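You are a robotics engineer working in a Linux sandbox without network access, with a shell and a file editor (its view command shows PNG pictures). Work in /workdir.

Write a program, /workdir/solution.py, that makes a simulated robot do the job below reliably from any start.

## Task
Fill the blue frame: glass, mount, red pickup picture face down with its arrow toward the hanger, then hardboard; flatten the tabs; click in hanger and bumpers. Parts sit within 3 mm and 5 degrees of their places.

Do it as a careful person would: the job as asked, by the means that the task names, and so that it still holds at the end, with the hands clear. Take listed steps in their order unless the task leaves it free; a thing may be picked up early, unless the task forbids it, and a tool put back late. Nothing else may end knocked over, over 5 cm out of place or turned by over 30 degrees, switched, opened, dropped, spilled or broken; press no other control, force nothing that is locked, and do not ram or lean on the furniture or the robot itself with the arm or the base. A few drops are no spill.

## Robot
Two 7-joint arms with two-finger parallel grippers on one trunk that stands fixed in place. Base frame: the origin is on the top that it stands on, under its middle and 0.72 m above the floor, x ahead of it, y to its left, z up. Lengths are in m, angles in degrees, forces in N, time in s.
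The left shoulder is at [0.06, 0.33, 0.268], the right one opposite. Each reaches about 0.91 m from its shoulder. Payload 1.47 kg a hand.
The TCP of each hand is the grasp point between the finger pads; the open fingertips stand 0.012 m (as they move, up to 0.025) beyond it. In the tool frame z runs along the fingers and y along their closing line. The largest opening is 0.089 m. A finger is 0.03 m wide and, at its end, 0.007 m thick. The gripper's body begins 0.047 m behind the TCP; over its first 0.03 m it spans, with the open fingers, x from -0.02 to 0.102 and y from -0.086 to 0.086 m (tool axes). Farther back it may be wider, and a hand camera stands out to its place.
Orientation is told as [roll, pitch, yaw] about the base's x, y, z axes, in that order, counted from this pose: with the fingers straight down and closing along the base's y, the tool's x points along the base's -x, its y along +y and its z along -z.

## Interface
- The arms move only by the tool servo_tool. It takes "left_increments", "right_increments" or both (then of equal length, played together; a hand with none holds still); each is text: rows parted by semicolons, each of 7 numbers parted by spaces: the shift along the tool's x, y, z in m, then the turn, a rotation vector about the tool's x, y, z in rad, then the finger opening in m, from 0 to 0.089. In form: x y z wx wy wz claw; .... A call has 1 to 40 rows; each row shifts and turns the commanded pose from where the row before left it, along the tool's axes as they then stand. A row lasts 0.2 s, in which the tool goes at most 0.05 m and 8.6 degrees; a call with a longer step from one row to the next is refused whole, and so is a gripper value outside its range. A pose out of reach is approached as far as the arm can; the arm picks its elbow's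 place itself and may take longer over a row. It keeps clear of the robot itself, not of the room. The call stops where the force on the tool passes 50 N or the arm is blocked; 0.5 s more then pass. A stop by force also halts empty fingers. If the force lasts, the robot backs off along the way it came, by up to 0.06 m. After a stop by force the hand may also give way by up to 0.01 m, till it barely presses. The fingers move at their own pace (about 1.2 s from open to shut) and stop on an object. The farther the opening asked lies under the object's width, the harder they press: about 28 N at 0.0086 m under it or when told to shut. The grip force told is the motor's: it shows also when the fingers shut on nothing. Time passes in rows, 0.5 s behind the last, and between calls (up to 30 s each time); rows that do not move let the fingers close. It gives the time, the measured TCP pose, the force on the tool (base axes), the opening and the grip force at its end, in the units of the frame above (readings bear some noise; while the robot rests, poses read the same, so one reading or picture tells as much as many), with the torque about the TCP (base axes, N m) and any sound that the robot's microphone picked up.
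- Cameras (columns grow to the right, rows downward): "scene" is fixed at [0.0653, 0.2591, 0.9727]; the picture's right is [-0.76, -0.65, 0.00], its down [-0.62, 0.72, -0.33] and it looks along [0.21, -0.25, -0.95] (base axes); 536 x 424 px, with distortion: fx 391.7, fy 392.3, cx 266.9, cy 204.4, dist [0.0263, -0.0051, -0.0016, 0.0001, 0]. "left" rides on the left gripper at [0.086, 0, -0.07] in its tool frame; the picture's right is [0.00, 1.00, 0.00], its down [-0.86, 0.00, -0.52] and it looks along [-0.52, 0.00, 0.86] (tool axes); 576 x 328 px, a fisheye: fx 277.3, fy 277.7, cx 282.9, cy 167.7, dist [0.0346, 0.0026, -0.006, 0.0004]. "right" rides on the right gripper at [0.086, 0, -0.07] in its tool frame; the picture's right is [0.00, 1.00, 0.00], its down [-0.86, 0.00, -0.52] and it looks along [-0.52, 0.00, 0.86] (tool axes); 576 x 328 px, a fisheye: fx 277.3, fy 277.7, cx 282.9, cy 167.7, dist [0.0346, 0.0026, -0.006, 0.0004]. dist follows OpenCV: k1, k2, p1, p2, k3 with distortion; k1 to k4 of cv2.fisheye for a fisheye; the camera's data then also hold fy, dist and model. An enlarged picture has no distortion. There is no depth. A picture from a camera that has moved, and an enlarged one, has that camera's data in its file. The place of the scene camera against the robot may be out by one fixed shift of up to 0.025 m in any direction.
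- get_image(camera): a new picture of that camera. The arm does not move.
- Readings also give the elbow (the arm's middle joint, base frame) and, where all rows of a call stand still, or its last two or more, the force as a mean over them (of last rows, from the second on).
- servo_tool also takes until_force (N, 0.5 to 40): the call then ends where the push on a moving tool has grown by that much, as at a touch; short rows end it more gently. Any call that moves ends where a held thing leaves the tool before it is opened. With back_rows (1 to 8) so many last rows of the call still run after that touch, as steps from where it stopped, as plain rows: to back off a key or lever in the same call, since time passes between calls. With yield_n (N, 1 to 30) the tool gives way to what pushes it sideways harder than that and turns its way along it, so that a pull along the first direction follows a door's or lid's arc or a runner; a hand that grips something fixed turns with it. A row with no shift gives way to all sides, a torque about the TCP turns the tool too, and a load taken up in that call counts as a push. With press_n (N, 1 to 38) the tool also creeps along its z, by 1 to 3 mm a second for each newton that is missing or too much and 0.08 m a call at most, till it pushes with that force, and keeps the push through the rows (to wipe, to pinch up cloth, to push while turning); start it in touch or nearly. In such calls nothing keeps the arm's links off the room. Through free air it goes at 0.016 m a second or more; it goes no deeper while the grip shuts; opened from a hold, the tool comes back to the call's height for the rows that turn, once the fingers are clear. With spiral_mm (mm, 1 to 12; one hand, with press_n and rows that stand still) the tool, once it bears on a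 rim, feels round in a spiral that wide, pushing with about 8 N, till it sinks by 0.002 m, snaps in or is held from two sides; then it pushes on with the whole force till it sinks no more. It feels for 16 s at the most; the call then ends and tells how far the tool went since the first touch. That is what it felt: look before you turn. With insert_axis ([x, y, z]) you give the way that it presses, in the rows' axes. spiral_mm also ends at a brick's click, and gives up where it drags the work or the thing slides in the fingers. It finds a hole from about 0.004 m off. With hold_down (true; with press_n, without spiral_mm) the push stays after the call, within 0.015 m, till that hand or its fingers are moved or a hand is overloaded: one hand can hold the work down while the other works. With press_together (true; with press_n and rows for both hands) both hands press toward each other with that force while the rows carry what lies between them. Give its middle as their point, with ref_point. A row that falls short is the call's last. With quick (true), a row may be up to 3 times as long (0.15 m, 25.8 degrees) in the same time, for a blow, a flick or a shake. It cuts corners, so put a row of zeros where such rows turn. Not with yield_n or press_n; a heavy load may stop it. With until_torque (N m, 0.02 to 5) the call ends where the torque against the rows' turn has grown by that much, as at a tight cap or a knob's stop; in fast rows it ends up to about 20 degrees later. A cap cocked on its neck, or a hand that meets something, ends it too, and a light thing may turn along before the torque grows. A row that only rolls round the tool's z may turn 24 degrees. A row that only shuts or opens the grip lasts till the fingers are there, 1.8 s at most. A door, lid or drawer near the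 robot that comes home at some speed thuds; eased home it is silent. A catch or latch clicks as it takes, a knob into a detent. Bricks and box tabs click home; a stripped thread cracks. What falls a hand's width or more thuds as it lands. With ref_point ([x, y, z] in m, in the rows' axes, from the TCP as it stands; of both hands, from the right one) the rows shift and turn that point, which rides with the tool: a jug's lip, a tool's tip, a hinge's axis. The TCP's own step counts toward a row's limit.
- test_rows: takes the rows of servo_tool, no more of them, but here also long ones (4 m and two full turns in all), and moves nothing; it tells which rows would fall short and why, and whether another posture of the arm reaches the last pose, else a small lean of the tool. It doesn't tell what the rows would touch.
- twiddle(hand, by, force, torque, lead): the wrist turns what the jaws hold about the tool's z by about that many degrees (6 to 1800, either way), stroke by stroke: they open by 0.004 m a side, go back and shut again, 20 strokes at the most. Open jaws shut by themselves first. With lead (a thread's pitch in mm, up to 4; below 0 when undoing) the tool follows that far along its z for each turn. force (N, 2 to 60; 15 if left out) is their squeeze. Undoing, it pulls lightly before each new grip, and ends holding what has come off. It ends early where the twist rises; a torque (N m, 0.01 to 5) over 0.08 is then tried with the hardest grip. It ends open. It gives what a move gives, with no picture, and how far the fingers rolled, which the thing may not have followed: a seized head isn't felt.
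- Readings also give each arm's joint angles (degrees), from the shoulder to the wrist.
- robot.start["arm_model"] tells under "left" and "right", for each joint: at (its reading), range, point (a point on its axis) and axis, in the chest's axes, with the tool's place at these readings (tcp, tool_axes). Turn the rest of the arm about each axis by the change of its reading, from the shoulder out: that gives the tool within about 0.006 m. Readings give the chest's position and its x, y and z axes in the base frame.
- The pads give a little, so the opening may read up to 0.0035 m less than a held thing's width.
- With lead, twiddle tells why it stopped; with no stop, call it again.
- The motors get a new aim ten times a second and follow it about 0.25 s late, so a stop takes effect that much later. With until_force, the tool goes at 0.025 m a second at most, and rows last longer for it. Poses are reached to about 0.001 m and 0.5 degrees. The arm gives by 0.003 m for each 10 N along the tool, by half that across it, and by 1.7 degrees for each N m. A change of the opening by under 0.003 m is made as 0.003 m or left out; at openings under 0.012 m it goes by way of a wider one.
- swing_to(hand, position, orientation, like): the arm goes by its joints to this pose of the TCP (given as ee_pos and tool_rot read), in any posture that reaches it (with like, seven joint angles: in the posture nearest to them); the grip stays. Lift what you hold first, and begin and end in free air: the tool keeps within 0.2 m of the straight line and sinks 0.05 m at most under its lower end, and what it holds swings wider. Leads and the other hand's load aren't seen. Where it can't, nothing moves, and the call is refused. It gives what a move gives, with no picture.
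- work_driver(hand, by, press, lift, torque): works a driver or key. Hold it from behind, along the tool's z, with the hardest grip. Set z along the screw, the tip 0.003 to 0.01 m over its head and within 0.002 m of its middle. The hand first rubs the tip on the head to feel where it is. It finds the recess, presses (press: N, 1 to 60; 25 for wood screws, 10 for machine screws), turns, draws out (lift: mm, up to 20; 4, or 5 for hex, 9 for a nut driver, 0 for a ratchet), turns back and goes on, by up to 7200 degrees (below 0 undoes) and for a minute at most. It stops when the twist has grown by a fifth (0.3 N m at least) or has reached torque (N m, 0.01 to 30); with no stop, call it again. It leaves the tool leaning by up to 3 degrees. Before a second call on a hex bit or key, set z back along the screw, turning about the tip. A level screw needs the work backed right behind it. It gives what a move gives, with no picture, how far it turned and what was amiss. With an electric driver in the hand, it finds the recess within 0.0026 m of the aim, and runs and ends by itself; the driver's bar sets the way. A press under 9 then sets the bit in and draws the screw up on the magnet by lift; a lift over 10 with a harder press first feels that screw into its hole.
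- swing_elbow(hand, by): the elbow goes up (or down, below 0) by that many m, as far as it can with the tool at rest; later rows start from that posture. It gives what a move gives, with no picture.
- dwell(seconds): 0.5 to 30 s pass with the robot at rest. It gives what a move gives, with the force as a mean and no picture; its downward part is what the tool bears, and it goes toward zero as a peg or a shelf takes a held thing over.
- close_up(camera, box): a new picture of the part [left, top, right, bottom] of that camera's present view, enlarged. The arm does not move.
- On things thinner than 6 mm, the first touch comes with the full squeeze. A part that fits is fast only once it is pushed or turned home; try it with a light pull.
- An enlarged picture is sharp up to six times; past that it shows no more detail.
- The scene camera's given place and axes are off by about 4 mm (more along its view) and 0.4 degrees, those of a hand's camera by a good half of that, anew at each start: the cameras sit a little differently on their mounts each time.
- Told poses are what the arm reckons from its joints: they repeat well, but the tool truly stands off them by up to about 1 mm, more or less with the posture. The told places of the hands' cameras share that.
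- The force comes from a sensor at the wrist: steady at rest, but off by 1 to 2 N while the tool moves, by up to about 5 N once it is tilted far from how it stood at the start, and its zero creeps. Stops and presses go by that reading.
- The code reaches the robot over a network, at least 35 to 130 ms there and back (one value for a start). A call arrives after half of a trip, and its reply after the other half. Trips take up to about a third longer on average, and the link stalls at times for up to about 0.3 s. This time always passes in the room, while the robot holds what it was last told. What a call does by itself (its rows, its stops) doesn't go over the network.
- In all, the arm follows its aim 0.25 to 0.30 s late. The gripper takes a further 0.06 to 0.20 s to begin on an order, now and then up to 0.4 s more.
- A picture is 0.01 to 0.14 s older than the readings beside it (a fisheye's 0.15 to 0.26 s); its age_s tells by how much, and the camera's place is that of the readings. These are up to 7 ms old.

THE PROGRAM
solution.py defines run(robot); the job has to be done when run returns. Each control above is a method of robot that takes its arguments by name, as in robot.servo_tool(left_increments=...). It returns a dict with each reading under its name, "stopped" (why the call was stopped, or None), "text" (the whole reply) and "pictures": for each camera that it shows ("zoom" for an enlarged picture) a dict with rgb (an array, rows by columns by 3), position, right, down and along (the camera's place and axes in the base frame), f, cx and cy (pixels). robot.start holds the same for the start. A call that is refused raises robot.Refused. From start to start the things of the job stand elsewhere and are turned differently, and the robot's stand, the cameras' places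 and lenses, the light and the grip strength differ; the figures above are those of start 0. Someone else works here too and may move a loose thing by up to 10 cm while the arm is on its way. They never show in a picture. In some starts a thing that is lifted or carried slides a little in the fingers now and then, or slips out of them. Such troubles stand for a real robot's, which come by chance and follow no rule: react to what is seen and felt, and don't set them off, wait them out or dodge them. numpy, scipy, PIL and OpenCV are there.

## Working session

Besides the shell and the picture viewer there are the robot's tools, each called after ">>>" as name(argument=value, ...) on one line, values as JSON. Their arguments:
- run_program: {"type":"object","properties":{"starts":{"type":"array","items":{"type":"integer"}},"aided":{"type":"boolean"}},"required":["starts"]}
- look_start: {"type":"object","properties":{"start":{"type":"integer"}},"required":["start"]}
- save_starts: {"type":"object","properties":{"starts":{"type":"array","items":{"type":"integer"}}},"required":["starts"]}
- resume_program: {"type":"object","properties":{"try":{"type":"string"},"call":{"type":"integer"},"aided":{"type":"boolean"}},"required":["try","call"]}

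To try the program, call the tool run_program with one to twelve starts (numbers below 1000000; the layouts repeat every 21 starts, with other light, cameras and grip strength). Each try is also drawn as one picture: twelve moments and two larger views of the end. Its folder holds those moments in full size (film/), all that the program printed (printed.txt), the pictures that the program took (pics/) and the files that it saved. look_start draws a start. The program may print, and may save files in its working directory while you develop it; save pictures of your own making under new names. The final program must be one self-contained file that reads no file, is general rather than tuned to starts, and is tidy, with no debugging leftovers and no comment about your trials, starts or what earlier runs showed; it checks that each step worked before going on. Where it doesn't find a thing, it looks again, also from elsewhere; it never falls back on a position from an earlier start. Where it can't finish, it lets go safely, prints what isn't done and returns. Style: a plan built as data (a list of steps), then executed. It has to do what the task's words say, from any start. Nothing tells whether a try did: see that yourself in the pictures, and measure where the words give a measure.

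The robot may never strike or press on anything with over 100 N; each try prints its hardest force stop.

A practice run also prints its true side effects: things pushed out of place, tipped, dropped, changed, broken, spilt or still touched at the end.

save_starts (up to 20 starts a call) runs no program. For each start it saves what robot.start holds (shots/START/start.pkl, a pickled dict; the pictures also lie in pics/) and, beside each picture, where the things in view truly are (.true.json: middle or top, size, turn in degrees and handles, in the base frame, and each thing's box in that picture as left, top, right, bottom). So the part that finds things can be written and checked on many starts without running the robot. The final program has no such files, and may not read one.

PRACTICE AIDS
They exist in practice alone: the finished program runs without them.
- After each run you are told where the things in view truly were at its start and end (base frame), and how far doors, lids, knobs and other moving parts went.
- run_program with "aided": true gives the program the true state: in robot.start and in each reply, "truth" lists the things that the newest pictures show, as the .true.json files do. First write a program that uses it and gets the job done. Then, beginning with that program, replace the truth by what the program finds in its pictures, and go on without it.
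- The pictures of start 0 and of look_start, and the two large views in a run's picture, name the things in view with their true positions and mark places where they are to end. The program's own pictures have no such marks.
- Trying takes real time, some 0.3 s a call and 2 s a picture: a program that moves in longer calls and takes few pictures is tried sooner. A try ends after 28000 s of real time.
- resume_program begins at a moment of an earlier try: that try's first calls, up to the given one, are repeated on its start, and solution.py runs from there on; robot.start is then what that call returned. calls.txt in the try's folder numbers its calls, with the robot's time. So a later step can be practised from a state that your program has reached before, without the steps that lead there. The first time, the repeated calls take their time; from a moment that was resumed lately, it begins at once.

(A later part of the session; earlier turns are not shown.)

```bash
cd /workdir; ls; ls w; cat w/core.py
```

```text
pics
runs
shots
solution.py
start0
w
a1.py
ana1.py
ana2.py
ana3.py
ana4.py
arm.py
arm0.py
base.py
c1.py
cal.pkl
core.py
dev.py
e1.py
e10.py
e11.py
e12.py
e2.py
e3.py
e4.py
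e5.py
e6.py
e7.py
e8.py
e9.py
kin.py
lg.sh
m0.png
m1.png
m2.png
m3.png
mont.py
mont2.py
off.py
pk.py
see.py
t.png
t1.py
t2.png
tile.py
import itertools
import math
import time

import cv2
import numpy as np
from scipy.ndimage import gaussian_filter1d, maximum_filter1d
from scipy.optimize import least_squares
from scipy.spatial.distance import cdist
from scipy.spatial.transform import Rotation

# --------------------------------------------------------------------------- poses
X, Y, Z = np.eye(3)
TOOL_DOWN = np.diag([-1.0, 1.0, -1.0])


class Trouble(Exception):
    """A step did not work."""


def unit(v):
    return np.asarray(v, float) / np.linalg.norm(v)


def wrap(degrees):
    return (degrees + 180.0) % 360.0 - 180.0


def azimuth(v):
    return math.degrees(math.atan2(v[1], v[0]))


def heading(degrees):
    return np.array([math.cos(math.radians(degrees)), math.sin(math.radians(degrees)), 0.0])


def spin(vector):
    """The rotation matrix of a rotation vector."""
    return cv2.Rodrigues(np.asarray(vector, float))[0]


def turn(axis, degrees):
    return spin(np.asarray(axis, float) * math.radians(degrees))


def rotvec(rotation):
    return Rotation.from_matrix(rotation).as_rotvec()


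def pose(place=(0, 0, 0), rotation=np.eye(3)):
    result = np.eye(4)
    result[:3, :3], result[:3, 3] = rotation, place
    return result


def nudge(six):
    return pose(six[:3], spin(six[3:6]))


def inverse(a):
    return pose(-a[:3, :3].T @ a[:3, 3], a[:3, :3].T)


def apply(a, points):
    return np.asarray(points, float) @ a[:3, :3].T + a[:3, 3]


def shifted(a, by):
    return pose(a[:3, 3] + by, a[:3, :3])


def at_height(a, z):
    return pose([a[0, 3], a[1, 3], z], a[:3, :3])


def turned(a, axis, degrees, about):
    rotation = turn(axis, degrees)
    return pose(about + rotation @ (a[:3, 3] - about), rotation @ a[:3, :3])


def placed(rotation, local, place):
    """The pose with this rotation that puts its own point `local` at `place`."""
    return pose(np.asarray(place, float) - rotation @ np.asarray(local, float), rotation)


def downward(yaw, pitch=0.0, roll=0.0):
    """Fingers down, the camera looking toward `yaw`; a positive pitch steepens its view."""
    return turn(Z, yaw) @ turn(Y, pitch) @ turn(X, roll) @ TOOL_DOWN


def gap(a, b):
    """Distance and angle (degrees) between two poses."""
    return np.linalg.norm(a[:3, 3] - b[:3, 3]), math.degrees(np.linalg.norm(rotvec(a[:3, :3].T @ b[:3, :3])))


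def between(a, b, step, degrees):
    """Even steps from pose a (left out) to pose b."""
    distance, angle = gap(a, b)
    count = max(1, math.ceil(distance / step - 1e-6), math.ceil(angle / degrees - 1e-6))
    whole = rotvec(a[:3, :3].T @ b[:3, :3])
    return [pose(a[:3, 3] + (b[:3, 3] - a[:3, 3]) * s, a[:3, :3] @ spin(whole * s))
            for s in np.arange(1, count + 1) / count]


# --------------------------------------------------------------------------- pictures
CAMERA_MOUNT = pose([0.086, 0.0, -0.07], turn(Y, -31.2) @ turn(Z, 90))


class View:
    """A picture with the camera that took it."""

    def __init__(self, picture, correction=np.eye(4)):
        self.rgb = np.asarray(picture["rgb"])
        axes = np.array([picture["right"], picture["down"], picture["along"]], float).T
        self.told = pose(picture["position"], Rotation.from_matrix(axes).as_matrix())
        self.camera = self.told @ correction
        self.lens = np.array([[picture["f"], 0, picture["cx"]],
                              [0, picture.get("fy", picture["f"]), picture["cy"]], [0, 0, 1.0]])
        self.model = picture.get("model")
        self.dist = np.array(picture["dist"], float) if self.model else None

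    @property
    def eye(self):
        return self.camera[:3, 3]

    def project(self, points, camera=None):
        points = np.asarray(points, float)
        local = apply(inverse(self.camera if camera is None else camera), points.reshape(-1, 3))
        flat = local[:, :2] / np.maximum(local[:, 2:], 1e-4)
        radius = np.maximum(np.linalg.norm(flat, axis=1, keepdims=True), 1e-9)
        if self.model == "fisheye":
            angle = np.arctan(radius)
            flat = flat / radius * angle * np.polyval([*self.dist[::-1], 1], angle ** 2)
        elif self.model:
            flat = flat * np.polyval([self.dist[1], self.dist[0], 1], np.minimum(radius, 1.5) ** 2)
        return (flat * np.diag(self.lens)[:2] + self.lens[:2, 2]).reshape(points.shape[:-1] + (2,))

    def ray(self, pixels):
        pixels = np.asarray(pixels, float)
        flat = pixels.reshape(-1, 1, 2)
        if self.model == "fisheye":
            flat = cv2.fisheye.undistortPoints(flat, self.lens, self.dist)
        else:
            flat = cv2.undistortPoints(flat, self.lens, self.dist)
        rays = np.c_[flat.reshape(-1, 2), np.ones(len(flat))] @ self.camera[:3, :3].T
        return (rays / np.linalg.norm(rays, axis=1, keepdims=True)).reshape(pixels.shape[:-1] + (3,))

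    def on_plane(self, pixels, point, normal=Z):
        rays = self.ray(pixels)
        return self.eye + rays * (((point - self.eye) @ normal) / (rays @ normal))[..., None]

    def inside(self, pixels, margin=2):
        height, width = self.rgb.shape[:2]
        return np.all((pixels >= margin) & (pixels <= np.array([width, height]) - 1 - margin), axis=-1)

    def sample(self, pixels):
        """Colours at a two-dimensional array of pixels."""
        pixels = np.asarray(pixels, np.float32)
        return cv2.remap(self.rgb.astype(np.float32), pixels[..., 0], pixels[..., 1], cv2.INTER_LINEAR,
                         borderMode=cv2.BORDER_REPLICATE)

    def scale(self, point):
        """Pixels to the metre at a point."""
        return self.lens[0, 0] / apply(inverse(self.camera), point)[2]


# --------------------------------------------------------------------------- kinematics
class Chain:
    """One arm's kinematics, from the robot's own model."""

    def __init__(self, model, chest):
        self.zero = np.array(model["at"], float)
        self.limits = np.array(model["range"], float)
        self.points = apply(chest, model["point"])
        self.axes = np.array([unit(a) for a in model["axis"]]) @ chest[:3, :3].T
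        self.tool = chest @ pose(model["tcp"], Rotation.from_matrix(np.array(model["tool_axes"]).T).as_matrix())

    def forward(self, joints):
        """The tool's pose, and a point on each joint's axis with that axis."""
        rotation, shift, points, axes = np.eye(3), np.zeros(3), [], []
        for point, axis, angle in zip(self.points, self.axes, np.radians(joints - self.zero)):
            points.append(rotation @ point + shift)
            axes.append(rotation @ axis)
            rotation = rotation @ spin(axis * angle)
            shift = points[-1] - rotation @ point
        return pose(shift, rotation) @ self.tool, np.array(points), np.array(axes)

    def solve(self, joints, target, rounds, free=np.ones(7)):
        """The least change of the free joints that reaches the target, or None."""
        joints = np.array(joints, float)
        for _ in range(rounds):
            tool, points, axes = self.forward(joints)
            error = np.r_[target[:3, 3] - tool[:3, 3], 0.3 * rotvec(target[:3, :3] @ tool[:3, :3].T)]
            if np.linalg.norm(error) < 5e-4:
                return joints
            jacobian = np.vstack([np.cross(axes, tool[:3, 3] - points).T, 0.3 * axes.T]) * free
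            change = jacobian.T @ np.linalg.solve(jacobian @ jacobian.T + 1e-5 * np.eye(6), error)
            joints += np.degrees(change) * min(1.0, 0.6 / np.abs(change).max())
        return None

    def room(self, joints):
        """Degrees left to the nearest joint limit."""
        return min((joints - self.limits[:, 0]).min(), (self.limits[:, 1] - joints).min())

    def follow(self, joints, path):
        """The postures that the servo takes along a path of poses, or None where it would fall short."""
        postures, here = [], self.forward(joints)[0]
        for target in path:
            for here in between(here, target, 0.025, 10.0):
                before, joints = joints, self.solve(joints, here, 6)
                if joints is None or self.room(joints) < 3 or np.abs(joints - before).max() > 35:
                    return None
                postures.append(joints)
        return postures

    def postures(self, target):
        """Elbow-up postures that reach a pose."""
        found = []
        wrist = apply(target, [0, 0, -0.25]) - self.points[0]
        for swivel in (0, 20, -20):
            seed = np.array([azimuth(wrist) * self.axes[0][2] - 0.8 * swivel, -10, swivel, 125, 0, 70, 0.0])
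            tool = self.forward(seed)[0]
            seed[6] = np.degrees(rotvec(target[:3, :3] @ tool[:3, :3].T) @ self.forward(seed)[2][6])
            joints = self.solve(seed, target, 30, np.array([1, 1, 0, 1, 1, 1, 1.0]))
            if joints is not None and self.room(wrap(joints)) > 4:
                found.append(wrap(joints))
        return found
```

```bash
cd /workdir; cat w/arm.py
```

```text
# --------------------------------------------------------------------------- bulk
OPEN = 0.088
CLUTTER = 0.04
ROBOT_BODY = [(pose([0.0, 0.0, 0.05]), np.array([0.05, 0.05, 0.05])),
              (pose([0.0, 0.0, 0.5]), np.array([0.03, 0.03, 0.5]))]


def fingertip(opening):
    """How far the fingertips stand beyond the TCP."""
    return 0.0115 + 0.055 * (math.sqrt(1 - (opening / 0.11 - 0.148) ** 2) - 0.75)


def mirrored(balls):
    return np.vstack([balls, np.array(balls) * [1, -1, 1, 1]])


def finger_balls(opening):
    """Balls (x, y, z, radius) in the tool's frame that cover the fingers."""
    tip, side = fingertip(opening), opening / 2
    return mirrored([(x, side + 0.0035, tip - 0.0035, 0.0035) for x in (-0.0115, -0.004, 0.004, 0.0115)] +
                    [(x, side + 0.007, tip - back, 0.008) for x in (-0.007, 0.007) for back in (0.014, 0.027, 0.04)] +
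                    [(0, side + 0.018, tip - 0.058, 0.019)])


def hand_balls(opening):
    """Balls that cover the gripper's body and its camera."""
    return np.vstack([mirrored([(0, 0.035 + 0.35 * opening, -0.065, 0.02), (0, 0.025, -0.1, 0.038)]),
                      [(0, 0, -0.145, 0.045), (0.086, 0, -0.07, 0.02), (0.052, 0, -0.085, 0.015)]])


def moved_balls(a, balls):
    return np.c_[apply(a, balls[:, :3]), balls[:, 3]]


def ball_row(start, end, radius, count):
    return np.c_[np.linspace(start, end, count), np.full(count, radius)]


def ball_gap(some, others):
    return (cdist(some[:, :3], others[:, :3]) - some[:, 3:] - others[:, 3]).min()


def box_gap(balls, boxes):
    """The least gap between the balls and the boxes (pose, half size)."""
    gaps = [np.linalg.norm(np.maximum(np.abs((balls[:, :3] - at[:3, 3]) @ at[:3, :3]) - half, 0), axis=1) - balls[:, 3]
            for at, half in boxes]
    return np.min(gaps) if gaps else 1.0


# --------------------------------------------------------------------------- arms
class Arm:
    """One arm with its hand and camera."""

    def __init__(self, cell, side):
        self.cell, self.robot, self.side = cell, cell.robot, side
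        start = self.robot.start
        self.chain = Chain(start["arm_model"][side], pose(start["chest position"], np.array(start["chest axes"]).T))
        self.shoulder = self.chain.points[0]
        self.rest = pose([0.43, 1.15 * self.shoulder[1], 0.33], downward(180))
        self.aim = self.tool
        self.opening = min(OPEN, self.width)
        self.correction = np.eye(4)
        self.load = np.zeros((0, 4))

    # ---- readings
    def reading(self, name):
        return np.array(self.cell.readings[f"{self.side}_{name}"], float)

    @property
    def tool(self):
        angles = Rotation.from_euler("xyz", self.reading("tool_rot"), degrees=True)
        return pose(self.reading("ee_pos"), angles.as_matrix() @ TOOL_DOWN)

    @property
    def joints(self):
        return self.reading("joint angles")

    @property
    def width(self):
        return float(self.reading("grip_width"))

    @property
    def force(self):
        return self.reading("contact_force")

    @property
    def other(self):
        return self.cell.right if self is self.cell.left else self.cell.left

    # ---- planning
    def bulk(self, joints, opening):
        """Balls that cover the upper arm, the arm from the elbow to the hand, and the fingers."""
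        tool, points, axes = self.chain.forward(joints)
        along = unit(axes[4] * (axes[4] @ (points[4] - points[3])))
        upper = np.vstack([ball_row(points[0], points[2], 0.07, 5), [[*points[0], 0.095]]])
        lower = np.vstack([[[*points[3], 0.09], [*points[4], 0.07]],
                           ball_row(points[4] - 0.32 * along, points[4] - 0.07 * along, 0.065, 5),
                           ball_row(apply(tool, [0, 0, -0.25]), apply(tool, [0, 0, -0.19]), 0.052, 2),
                           moved_balls(tool, hand_balls(opening))])
        return upper, lower, moved_balls(tool, finger_balls(opening))

    def clear_of(self, opening, spare=(), load=None, other=None, margin=0.004, floor=-1.0):
        """A test of postures: is the arm off the bench, the robot and all things but the spared ones?"""
        boxes = [box for name, box in self.cell.things.items() if name not in spare]
        bases = np.vstack([ball_row(arm.shoulder * [1, 1, 0], arm.shoulder, 0.062, 10) for arm in self.cell.arms])
        partner = np.vstack(self.other.bulk(*(other or (self.other.joints, self.other.opening)))[:2])
        load = self.load if load is None else load

        def clear(joints):
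            upper, lower, fingers = self.bulk(joints, opening)
            fingers = np.vstack([fingers, moved_balls(self.chain.forward(joints)[0], load)])
            links, outer = np.vstack([upper, lower]), np.vstack([lower, fingers])
            sideways = (np.abs(links[:, 1]) + links[:, 3] > 0.58) & (links[:, 2] - links[:, 3] < 0.42)
            return ((lower[:, 2] - lower[:, 3]).min() > CLUTTER and (fingers[:, 2] - fingers[:, 3]).min() > floor
                    and not sideways.any() and box_gap(links, boxes) > 0.004 + margin and box_gap(fingers, boxes) > margin
                    and box_gap(np.vstack([upper, outer]), ROBOT_BODY) > 0.006 and ball_gap(outer, bases) > 0.006
                    and ball_gap(outer[2:], upper[-1:]) > 0 and ball_gap(np.vstack([upper, outer]), partner) > margin)
        return clear

    def posture_for(self, path, clear):
        """A posture at the path's first pose from which the servo can follow it in the clear, or None."""
        for joints in self.chain.postures(path[0]):
            if clear(joints):
                postures = self.chain.follow(joints, path[1:])
                if postures is not None and all(map(clear, postures)):
                    return joints
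        return None

    def route(self, target, joints):
        """Poses to rise to, to swing to (with its posture) and to come down to, or None."""
        here = self.aim
        near, far = self.clear_of(self.opening, margin=0.0), self.clear_of(self.opening, margin=0.012, floor=CLUTTER)

        def ways_up(start, posture):
            yield start, posture
            for lift in (0.04, 0.1, 0.18, 0.28):
                for way in (Z, unit(Z - start[:3, 2] + 0.8 * heading(azimuth(start[:3, 3] - self.shoulder)))):
                    postures = self.chain.follow(posture, [shifted(start, way * lift)])
                    if postures and all(map(near, postures[1:])):
                        yield shifted(start, way * lift), postures[-1]
                        break
        ends = [[(at, q) for at, q in ways_up(*end) if far(q)] for end in ((here, self.joints), (target, joints))]
        pairs = sorted(itertools.product(*ends), key=lambda pair: pair[0][0][2, 3] + pair[1][0][2, 3])
        for (out, first), (over, last) in pairs:
            count = 3 + int(np.abs(last - first).max() / 4)
            if all(map(far, np.linspace(first, last, count))):
                return out, over, last
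        return None

    # ---- moving
    def rows(self, path):
        text, here = [], self.aim
        for there in path:
            step = inverse(here) @ there
            text.append(" ".join(f"{v:.6f}" for v in (*step[:3, 3], *rotvec(step[:3, :3]), self.opening)))
            here = there
        return {f"{self.side}_increments": "; ".join(text)}

    def steps(self, targets, step, degrees=7.5):
        path = [self.aim]
        for target in targets:
            path += between(path[-1], target, step, degrees)
        return path[1:]

    def play(self, path, **options):
        """Runs a row to each pose; gives why the servo stopped, or None."""
        for first in range(0, len(path), 40):
            rows = path[first:first + 40]
            stopped = self.cell.note(self.robot.servo_tool(**self.rows(rows), **options))
            self.aim = self.tool if stopped else rows[-1]
            if stopped:
                return stopped
        return None

    def move(self, *targets, step=0.035):
        """Moves through free air."""
        stopped = self.play(self.steps(targets, step))
        distance, angle = gap(self.tool, self.aim)
        if stopped or distance > 0.005 or angle > 2.5:
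            self.aim = self.tool
            raise Trouble(f"the {self.side} hand did not get through: {stopped or 'it fell short'}")

    def feel(self, *targets, force=3.0, step=0.002):
        """Moves slowly till something is touched; tells whether it was."""
        stopped = self.play(self.steps(targets, step), until_force=force)
        if stopped and "as much as was asked" not in stopped:
            raise Trouble(f"the {self.side} hand was stopped: {stopped}")
        return bool(stopped)

    def back_off(self, by):
        """Leaves a contact, in which the commanded pose may lie deeper than the tool."""
        self.play(self.steps([shifted(self.aim, by)], 0.012))
        if gap(self.tool, self.aim)[0] > 0.0015:
            self.aim = self.tool

    def grip(self, opening):
        if opening != self.opening:
            self.opening = opening
            self.play([self.aim])

    def reaches(self, *targets):
        return "fall short" not in self.robot.test_rows(**self.rows(self.steps(targets, 0.02)[:40]))["text"]

    def swing(self, target, joints):
        angles = Rotation.from_matrix(target[:3, :3] @ TOOL_DOWN.T).as_euler("xyz", degrees=True)
        try:
            stopped = self.cell.note(self.robot.swing_to(hand=self.side, position=target[:3, 3].tolist(),
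                                                         orientation=angles.tolist(), like=joints.tolist()))
        except self.robot.Refused:
            return False
        self.aim = self.tool if stopped else target
        if stopped:
            raise Trouble(f"the {self.side} arm was stopped: {stopped}")
        return True

    def travel(self, target, joints):
        """Goes to a pose in a given posture by a free way; tells whether there was one."""
        route = self.route(target, joints)
        if route is None:
            return False
        out, over, posture = route
        if out is not self.aim:
            self.move(out)
        if not self.swing(over, posture):
            return False
        if over is not target:
            if not self.reaches(target):
                return False
            self.move(target)
        return True

    def approach(self, paths, clear):
        """Goes to the start of the first path that can be followed; gives its number."""
        for number, path in enumerate(paths):
            joints = self.posture_for(path, clear)
            if joints is not None and self.travel(path[0], joints) and (len(path) == 1 or self.reaches(*path[1:])):
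                return number
        raise Trouble(f"the {self.side} hand finds no free way")

    def park(self):
        if gap(self.aim, self.rest)[0] > 0.01:
            self.approach([[shifted(self.rest, Z * lift)] for lift in (0, 0.05, 0.1)], self.clear_of(self.opening))

    # ---- looking
    def wide(self):
        time.sleep(0.25)
        return View(self.robot.get_image(camera=self.side)["pictures"][self.side], self.correction)

    def zoom(self, point, radius):
        """An enlarged picture of a ball around a point."""
        lens = self.cell.lenses[self.side]
        camera = self.tool @ CAMERA_MOUNT @ self.correction
        middle = lens.project(point, camera)
        half = np.clip(lens.lens[0, 0] * math.atan2(radius, np.linalg.norm(point - camera[:3, 3])), 28, 160)
        middle = np.clip(middle, half, np.array(lens.rgb.shape[1::-1]) - half)
        box = [int(round(v)) for v in (*(middle - half), *(middle + half))]
        time.sleep(0.25)
        return View(self.robot.close_up(camera=self.side, box=box)["pictures"]["zoom"], self.correction)

    def face(self, point, distance, angles):
        """Turns the camera to a point, at the first of the (yaw, pitch) that the arm can take."""
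        sight = apply(CAMERA_MOUNT, np.array([0, -0.14, 0.99]) * distance)
        paths = [[placed(downward(yaw, pitch), sight, point)] for yaw, pitch in angles]
        return angles[self.approach(paths, self.clear_of(self.opening, margin=0.012, floor=CLUTTER))]


class Cell:
    """The robot and what is known of the things around it."""

    def __init__(self, robot):
        self.robot, self.readings = robot, robot.start
        self.things = {}
        self.sounds = []
        self.left, self.right = self.arms = Arm(self, "left"), Arm(self, "right")
        self.lenses = {side: View(robot.start["pictures"][side]) for side in ("left", "right")}

    def note(self, reply):
        self.readings = reply
        self.sounds.append(str(reply.get("heard", "")))
        return reply["stopped"]

    def nearest_first(self, point):
        return sorted(self.arms, key=lambda arm: np.linalg.norm(point - arm.shoulder))
```

```bash
cd /workdir; cat w/see.py; cat w/dev.py | cut -c1-300; cat w/off.py; cat w/a1.py; cat w/c1.py
```

```text
# --------------------------------------------------------------------------- shapes and their edges
class Shape:
    """Upright convex prisms, each (outline, low, high), with points along their edges."""

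    def __init__(self, spacing, *prisms):
        self.solids, rows = [], []
        for outline, low, high in prisms:
            following = np.roll(outline, -1, axis=0)
            sides = [unit([b[1] - a[1], a[0] - b[0], 0]) for a, b in zip(outline, following)]
            self.solids.append((np.array([*sides, Z, -Z]), np.r_[np.sum(np.array(sides)[:, :2] * outline, 1), high, -low]))
            for k, (a, b) in enumerate(zip(outline, following)):
                for start, end, neighbour, sharp in (((*a, high), (*b, high), Z, True), ((*a, low), (*b, low), -Z, True),
                                                     ((*a, low), (*a, high), sides[k - 1], len(outline) == 4)):
                    run = np.subtract(end, start)
                    count = math.ceil(np.linalg.norm(run) / spacing)
                    rows += [[*(start + run * (i + 0.5) / count), *(run / count), *sides[k], *neighbour, sharp]
                             for i in range(count)]
        self.points, self.runs, self.face, self.neighbour, self.sharp = np.hsplit(np.array(rows), [3, 6, 9, 12])

    def hides(self, points, eye):
        hidden = np.zeros(len(points), bool)
        for normals, offsets in self.solids:
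            slope = (eye - points) @ normals.T + 1e-12
            cross = (offsets - 5e-5 - points @ normals.T) / slope
            hidden |= np.where(slope < 0, cross, 0).max(1) < np.where(slope > 0, cross, 1).min(1)
        return hidden

    def edges(self, at, view, blockers=()):
        """The edge points that show in a view, and the piece of edge that each stands for."""
        eye = apply(inverse(at), view.eye)
        one, two = (np.sum(normals * (eye - self.points), 1) > 0 for normals in (self.face, self.neighbour))
        shown = (one ^ two) | (one & two & (self.sharp[:, 0] > 0))
        shown[shown] = ~self.hides(self.points[shown], eye)
        points, runs = apply(at, self.points[shown]), self.runs[shown] @ at[:3, :3].T
        keep = view.inside(view.project(points), 4)
        for shape, place in blockers:
            keep &= ~shape.hides(apply(inverse(place), points), apply(inverse(place), view.eye))
        return points[keep], runs[keep]


def slab(length, width, low, high, x=0.0):
    return np.array([[-1, -1], [1, -1], [1, 1], [-1, 1]]) * [length / 2, width / 2] + [x, 0], low, high


def rod(radius, low, high, x=0.0, sides=32):
    return np.array([heading(360 * k / sides)[:2] * radius + [x, 0] for k in range(sides)]), low, high


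def edge_profiles(view, pixels, along, reach):
    """How clearly an edge (0 to 1) runs along `along`, at half pixels up to `reach` across it."""
    across = along[:, ::-1] * [1, -1]
    grid = pixels[:, None] + across[:, None] * np.arange(-reach, reach + 0.1, 0.5)[:, None]
    colours = np.mean([view.sample(grid + along[:, None] * side) for side in (-2, -1, 0, 1, 2)], axis=0)
    change = np.linalg.norm(gaussian_filter1d(np.log(colours + 20), 1.6, axis=1, order=1), axis=2)
    return change / (maximum_filter1d(change, 9, axis=1) + 0.012)


def fit(shape, views, start, leeway, axes=None, blockers=()):
    """Moves a shape till its edges lie on edges in the views; gives its pose and the share that does.

    `leeway` holds the likely shifts (m) and turns (degrees) about the given axes."""
    axes = pose(start[:3, 3]) if axes is None else axes
    twists = np.diag(np.r_[leeway[:3], np.radians(leeway[3:])])[np.array(leeway) > 0]
    size, chance = len(twists), np.random.default_rng(0)

    def moved(amounts):
        return axes @ nudge(amounts @ twists) @ inverse(axes) @ start
    amounts, share = np.zeros(size), 0.0
    for spread in (1.0, 0.3, 0.08):
        at, seen = moved(amounts), []
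        for view in views:
            points, runs = shape.edges(at, view, blockers)
            if len(points) < 4:
                continue
            pixels = view.project(points)
            along = view.project(points + runs / 2) - view.project(points - runs / 2)
            length = np.linalg.norm(along, axis=1) + 1e-9
            along /= length[:, None]
            shifts = [view.project(apply(moved(amounts + 0.01 * one) @ inverse(at), points)) - pixels for one in np.eye(size)]
            seen.append((view, pixels, along, length / view.scale(at[:3, 3]), 100 * np.sum(shifts * (along[:, ::-1] * [1, -1]), 2)))
        if not seen:
            return start, 0.0
        slopes, weights = np.hstack([s[4] for s in seen]), np.hstack([s[3] for s in seen])
        reach = int(min(120, 6 + 2.5 * spread * np.linalg.norm(slopes, axis=0).max()))
        table = np.vstack([edge_profiles(*s[:3], reach) for s in seen])
        middle, scatter = np.zeros(size), np.eye(size) * spread
        for _ in range(12):
            blur = np.median(np.linalg.norm(scatter @ slopes, axis=0)) * 0.35
            soft = maximum_filter1d(table, 1 + 2 * int(blur), axis=1)
            tries = middle + chance.standard_normal((150 * size, size)) @ scatter
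            columns = np.clip(np.rint(2 * (tries @ slopes + reach)).astype(int), 0, table.shape[1] - 1)
            shares = soft[np.arange(len(table)), columns] @ weights / weights.sum()
            order = np.argsort(0.004 * np.sum((amounts + tries) ** 2, 1) - shares)[:15 * size]
            middle, share = tries[order].mean(0), shares[order[0]]
            scatter = np.linalg.cholesky(np.atleast_2d(np.cov(tries[order].T)) * 1.3 + 1e-8 * np.eye(size)).T
        amounts = amounts + middle
    return moved(amounts), share


def flattened(view, plane, half, pitch):
    """The view laid onto the x-y plane of a pose (rows along y), and which of it is in the picture."""
    x, y = np.meshgrid(*(np.arange(-round(h / pitch), round(h / pitch) + 1) * pitch for h in half))
    points = apply(plane, np.dstack([x, y, 0 * x]))
    pixels = view.project(points)
    ahead = apply(inverse(view.camera), points)
    return view.sample(pixels), view.inside(pixels) & (ahead[..., 2] > 0.3 * np.linalg.norm(ahead, axis=2)), points


def blueness(colours):
    return (colours[..., 2] - colours[..., 0]) / (colours[..., 2] + colours[..., 0] + 25)


# --------------------------------------------------------------------------- the frame
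# The frame's pose has its origin in the middle of its upper side and its y toward the hanger.
FRAME_HALF = np.array([0.113, 0.088])
RECESS_HALF = np.array([0.0915, 0.0665])
RECESS_DEPTH = 0.0095
FRAME_HEIGHT = 0.02
HOLES = np.array([[0.101, 0.076, 0], [-0.101, 0.076, 0], [-0.101, -0.076, 0], [0.101, -0.076, 0],
                  [0.016, 0.077, 0], [-0.016, 0.077, 0]])
HOLE_RADII = [0.00245] * 4 + [0.00205] * 2
BENCH = pose([0.27, 0, 0])


def spot_frame(views, around=BENCH, half=(0.35, 0.6)):
    """The frame's rough pose, either way round, from the ring of blue that it makes; or None."""
    votes, count = 0, 0
    for view in views:
        colours, seen, points = flattened(view, pose([*around[:2, 3], FRAME_HEIGHT]), half, 0.002)
        votes, count = votes + seen * (blueness(colours) > 0.19), count + seen
    blue = (votes / np.maximum(count, 1)).astype(np.float32)
    grid = np.dstack(np.meshgrid(*[np.arange(-80, 81) * 0.002] * 2))
    best = (0.3, None)
    for yaw in range(0, 180, 2):
        outside = (np.abs(grid @ turn(Z, yaw)[:2, :2]) - FRAME_HALF).max(2)
        ring, beside = (outside < 0) & (outside > -0.026), (np.abs(outside + 0.013) < 0.035) & (np.abs(outside + 0.013) > 0.017)
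        match = cv2.filter2D(blue, -1, ring / ring.sum() - beside / beside.sum(), borderType=cv2.BORDER_CONSTANT)
        if match.max() > best[0]:
            best = match.max(), pose(points.reshape(-1, 3)[match.argmax()], turn(Z, yaw))
    return best[1]


def find_hole(view, frame, number, window=0.012):
    """The pixel in the middle of one of the frame's holes, or None."""
    pitch, radius = 0.0002, HOLE_RADII[number]
    colours, seen, points = flattened(view, frame @ pose(HOLES[number]), (window, window), pitch)
    wood = seen & (blueness(colours) > 0.15)
    if wood.mean() < 0.2:
        return None
    shade = colours[..., 2] / np.median(colours[..., 2][wood])
    count, labels, stats, _ = cv2.connectedComponentsWithStats((shade < 0.55).astype(np.uint8))
    for label in range(1, count):
        spot = (labels == label).astype(np.uint8)
        near, wider = (cv2.dilate(spot, cv2.getStructuringElement(cv2.MORPH_ELLIPSE, (size, size))) > 0 for size in (11, 19))
        sizes = np.r_[stats[label, 2:4] / 2, math.sqrt(stats[label, 4] / math.pi)] * pitch / radius
        if np.abs(sizes - 1).max() < 0.25 and wood[wider & ~near].mean() > 0.85 and seen[near].all():
            rim, dark = np.median(shade[wider & ~near]), np.median(shade[spot > 0])
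            weight = np.clip(((rim - shade) / (rim - dark) - 0.2) / 0.6, 0, 1) * near
            return view.project(np.tensordot(weight, points, 2) / weight.sum())
    return None


def find_holes(view, frame):
    """Sightings (view, number, pixel) of all open holes."""
    found = [(view, number, find_hole(view, frame, number)) for number in range(len(HOLES))]
    return [sighting for sighting in found if sighting[2] is not None]


def adjust(sightings, frame, correction=None):
    """The frame's pose that fits the sightings and the misfit in m; with a correction, the camera's too."""
    def unpack(x):
        return frame @ nudge(x[:6]), None if correction is None else correction @ nudge(x[6:])

    def misfit(x):
        at, camera = unpack(x)
        return np.ravel([(view.project(apply(at, HOLES[number]), None if camera is None else view.told @ camera) - pixel)
                         / view.scale(frame[:3, 3]) for view, number, pixel in sightings])
    doubt = np.array([0.02, 0.02, 0.001, 0.008, 0.008, 0.2] if correction is None else
                     [0.02, 0.02, 0.004, 0.02, 0.02, 0.2] + [0.004] * 3 + [0.007] * 3)
    best = least_squares(lambda x: np.r_[misfit(x) / 0.00015, x / doubt], 0 * doubt, x_scale=doubt).x
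    return *unpack(best), math.sqrt(np.mean(misfit(best) ** 2))


ARM_MODEL = {'left': {'at': [61.67, -30.41, -24.45, 125.7, -12.21, 82.55, -138.11], 'range': [[-175.0, 175.0], [-116.0, 118.0], [-175.0, 175.0], [-3.0, 181.0], [-175.0, 175.0], [-95.0, 178.0], [-175.0, 175.0]], 'point': [[0.06, 0.33, 0.0], [0.06, 0.33, 0.0], [-0.0104, 0.4605, 0.2527], [0.0283, 0.434
import pickle,os,traceback,functools
np.set_printoptions(precision=2, suppress=True, linewidth=200)
LOG=open('log.txt','w',buffering=1)
def log(*a): print(*a,file=LOG)
def six(T): return np.r_[T[:3,3]*1000,np.degrees(rotvec(T[:3,:3]))]
class Spy:
    def __init__(s, robot, verbose=True):
        s.r=robot; s.start=dict(robot.start); s.Refused=robot.Refused; s.n=0; s.last=robot.start; s.truth=robot.start.get('truth'); s.verbose=verbose; s.tag=''
        s.start.setdefault('arm_model',ARM_MODEL)
        pickle.dump(s.start,open('start.pkl','wb'))
    def __getattr__(s,name):
        f=getattr(s.r,name)
        def call(**kw):
            try: r=f(**kw)
            except s.Refused as e:
                log('REFUSED',name,{k:v for k,v in kw.items() if 'incre' not in k},str(e)[:300]); raise
            s.n+=1
            if 'truth' in r: s.truth=r['truth']
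            if 'left_ee_pos' in r:
                s.last=r
                if s.verbose:
                  for h in ('left','right'):
                    if h+'_increments' in kw or kw.get('hand')==h or (name=='dwell'):
                        extra={k:v for k,v in kw.items() if 'incre' not in k and k not in('hand','position','orientation','like')}
                        odd={k:v for k,v in r.items() if k not in('stopped','text','t','truth','pictures','stops so far') and not k.startswith(('left','right','chest','stopped in'))}
                        st=r['stopped'] or ''
                        if 'as much as was asked' in st: st='TOUCH'
                        log('#%d %.0f %s %s'%(s.n,r['t'],name[:2],h[0]),np.array(r[h+'_ee_pos'])*1000,np.round(r[h+'_tool_rot']).astype(int),'F',np.array(r[h+'_contact_force']),'w',round(r[h+'_grip_width']*1000,1),'q',np.round(r[h+'_joint angles']).astype(int),extra or '',st,odd or '')
            if name=='test_rows' and 'fall short' in r['text']: log('#%d'%s.n,'TEST',r['text'][r['text'].find('('):][:150])
            if name in('get_image','close_up'):
                p=list(r['pictures'].values())[0]
                pickle.dump(dict(pic=p,tag=s.tag,camera=kw['camera'],read={k:v for k,v in s.last.items() if k not in('pictures','truth')},truth=r.get('truth')),open('p%03d.pkl'%s.n,'wb'))
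                if s.verbose: log('#%d'%s.n,'pic',kw['camera'],kw.get('box',''),s.tag)
            return r
        return call
    def true(s,name):
        if not s.truth: return []
        t=s.truth['things'] if isinstance(s.truth,dict) else s.truth
        return [x for x in t if name in x['name']]
    def say(s,*names):
        for n in names:
            for x in s.true(n): log('   TRUE',x['name'],x['centre'],x.get('yaw'),x.get('tilt'),x.get('foot_top_z'),x.get('now',''))
import glob,pickle,sys,os
for _f in ('core','arm','see')+tuple(os.environ.get('MORE','').split()): exec(compile(open(f'/workdir/w/{_f}.py').read(),_f,'exec'))
np.set_printoptions(precision=2, suppress=True, linewidth=200)
def rundir(run): return run if os.path.isdir(run) else sorted(glob.glob(f'/workdir/runs/*{run}'))[-1]
def load(run,n=None):
    out=[]
    for f in sorted(glob.glob(rundir(run)+'/p[0-9]*.pkl'),key=lambda f:int(os.path.basename(f)[1:-4])):
        k=int(os.path.basename(f)[1:-4])
        if n is not None and k not in n: continue
        d=pickle.load(open(f,'rb')); d['n']=k
        if d['camera']!='scene':
            r=d['read']; h=d['camera']
            d['tool']=pose(r[h+'_ee_pos'],Rotation.from_euler('xyz',r[h+'_tool_rot'],degrees=True).as_matrix()@TOOL_DOWN)
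        out.append(d)
    return out
def six(T): return np.r_[T[:3,3]*1000,np.degrees(rotvec(T[:3,:3]))]
def things(d):
    t=d['truth']; return (t['things'] if isinstance(t,dict) else t) or []
def known(P):
    k={}
    for d in P:
        for t in things(d): k[(t['name'],tuple(np.round(t['centre'],2)))]=t
    return list(k.values())
def draw(view,shape=None,at=None,blockers=(),size=None,G=.75):
    im=np.ascontiguousarray((255*(view.rgb[:,:,::-1]/255.)**G).astype(np.uint8))
    for s,a in (shape if isinstance(shape,list) else [(shape,at)] if shape else []):
        for p in view.project(s.edges(a,view,blockers)[0]): cv2.circle(im,tuple(np.round(p*16).astype(int)),16,(0,0,255),-1,cv2.LINE_AA,4)
    return im if size is None else cv2.resize(im,None,fx=size/im.shape[1],fy=size/im.shape[1],interpolation=cv2.INTER_AREA)
def tile(ims,cols,out='/workdir/w/t.png'):
    H=max(i.shape[0] for i in ims); W=max(i.shape[1] for i in ims); T=np.zeros((-(-len(ims)//cols)*H,cols*W,3),np.uint8)
    for k,i in enumerate(ims): T[k//cols*H:k//cols*H+i.shape[0],k%cols*W:k%cols*W+i.shape[1]]=i if i.ndim==3 else i[...,None]
    cv2.imwrite(out,T)
DATA=['018_start0','018_start8']+['019_start%d'%s for s in (11,16,17,19,23,26)]
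exec(open('/workdir/w/off.py').read())
cal={}
for run in DATA:
    P=load(run); st=pickle.load(open(rundir(run)+'/start.pkl','rb'))
    fr=[t for t in known(P) if t['name']=='blue frame'][0]; T=pose(np.array(fr['centre'])+Z*0.009,turn(Z,fr['yaw']+180))
    t0=time.time(); F=spot_frame([View(p) for p in st['pictures'].values()]); print(run,'start spot',six(inverse(T)@F),'%.1fs'%(time.time()-t0))
    for side in ('left','right'):
        S=[]; cnt=[]
        for d in P:
            if d['tag']=='cal' and d['camera']==side:
                v=View(d['pic']); F=spot_frame([v],T,(0.25,0.25))
                opts=[(find_holes(v,f),f) for f in (F,F@pose(rotation=turn(Z,180)))]
                s,F=max(opts,key=lambda o:len(o[0])); S+=s; cnt.append([len(o[0]) for o in opts])
        F,C,rms=adjust(S,F,np.eye(4)); cal[run,side]=C
        print('  ',side,cnt,'frame',six(inverse(T)@F),'cam',six(C),'rms %.2f'%(rms*1000))
pickle.dump(cal,open('/workdir/w/cal.pkl','wb'))
def run(robot):
    robot=Spy(robot); c=Cell(robot)
    known={}
    def learn():
        for t in robot.true(''): known[(t['name'],tuple(np.round(t['centre'],2)))]=t
    learn()
    c.things['unknown']=(pose([0.25,0,0]),np.array([0.3,0.6,0.14]))
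    for a in c.arms: a.grip(OPEN); a.park()
    robot.tag='scene'; robot.get_image(camera='scene'); learn()
    fr=[t for t in known.values() if t['name']=='blue frame'][0]; F=np.array(fr['centre'])+Z*0.009
    for a in c.arms:
        sg=1 if a.side=='left' else -1
        for yaw,pitch in ((90,20),(180,20),(270,20),(180,-10),(110,0)):
            try:
                a.face(F,0.3,[(sg*yaw+d,pitch+e) for e in (0,10) for d in (0,20,-20)]); robot.tag='cal'; a.zoom(F,0.17); learn()
            except Trouble as e: log('X',yaw,pitch,e)
        P=np.array([0.27,sg*0.27,0.0])
        for yaw,pitch in ((90,10),(180,10),(270,20),(135,-5)):
            try:
                a.face(P,0.42,[(sg*yaw+d,pitch+e) for e in (0,10) for d in (0,20,-20)]); robot.tag='survey'; a.wide(); a.zoom(P,0.25); learn()
            except Trouble as e: log('X',yaw,pitch,e)
        a.park()
    del c.things['unknown']; c.things['rack']=(pose([0.275,0.285,0]),np.array([0.06,0.09,0.134]))
    parts=[t for t in known.values() if 'hanger' in t['name']]+sorted([t for t in known.values() if 'bumper' in t['name']],key=lambda t:(-t['tilt'],-t['centre'][2],-abs(t['centre'][0]-0.27)))[:2]
    for t in parts:
        P=np.array(t['centre']); a=c.nearest_first(P)[0]; a.other.park(); base=azimuth(P-a.shoulder)+180
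        for yaw,pitch in ((base-50,5),(base+50,5),(base,-10)):
            try:
                a.face(P,0.19,[(yaw+d,pitch+e) for e in (0,-10,-20) for d in (0,20,-20,40,-40)]); robot.tag=t['name']; a.zoom(P,0.04)
            except Trouble as e: log('X',yaw,pitch,e)
    for a in c.arms: a.park()
```

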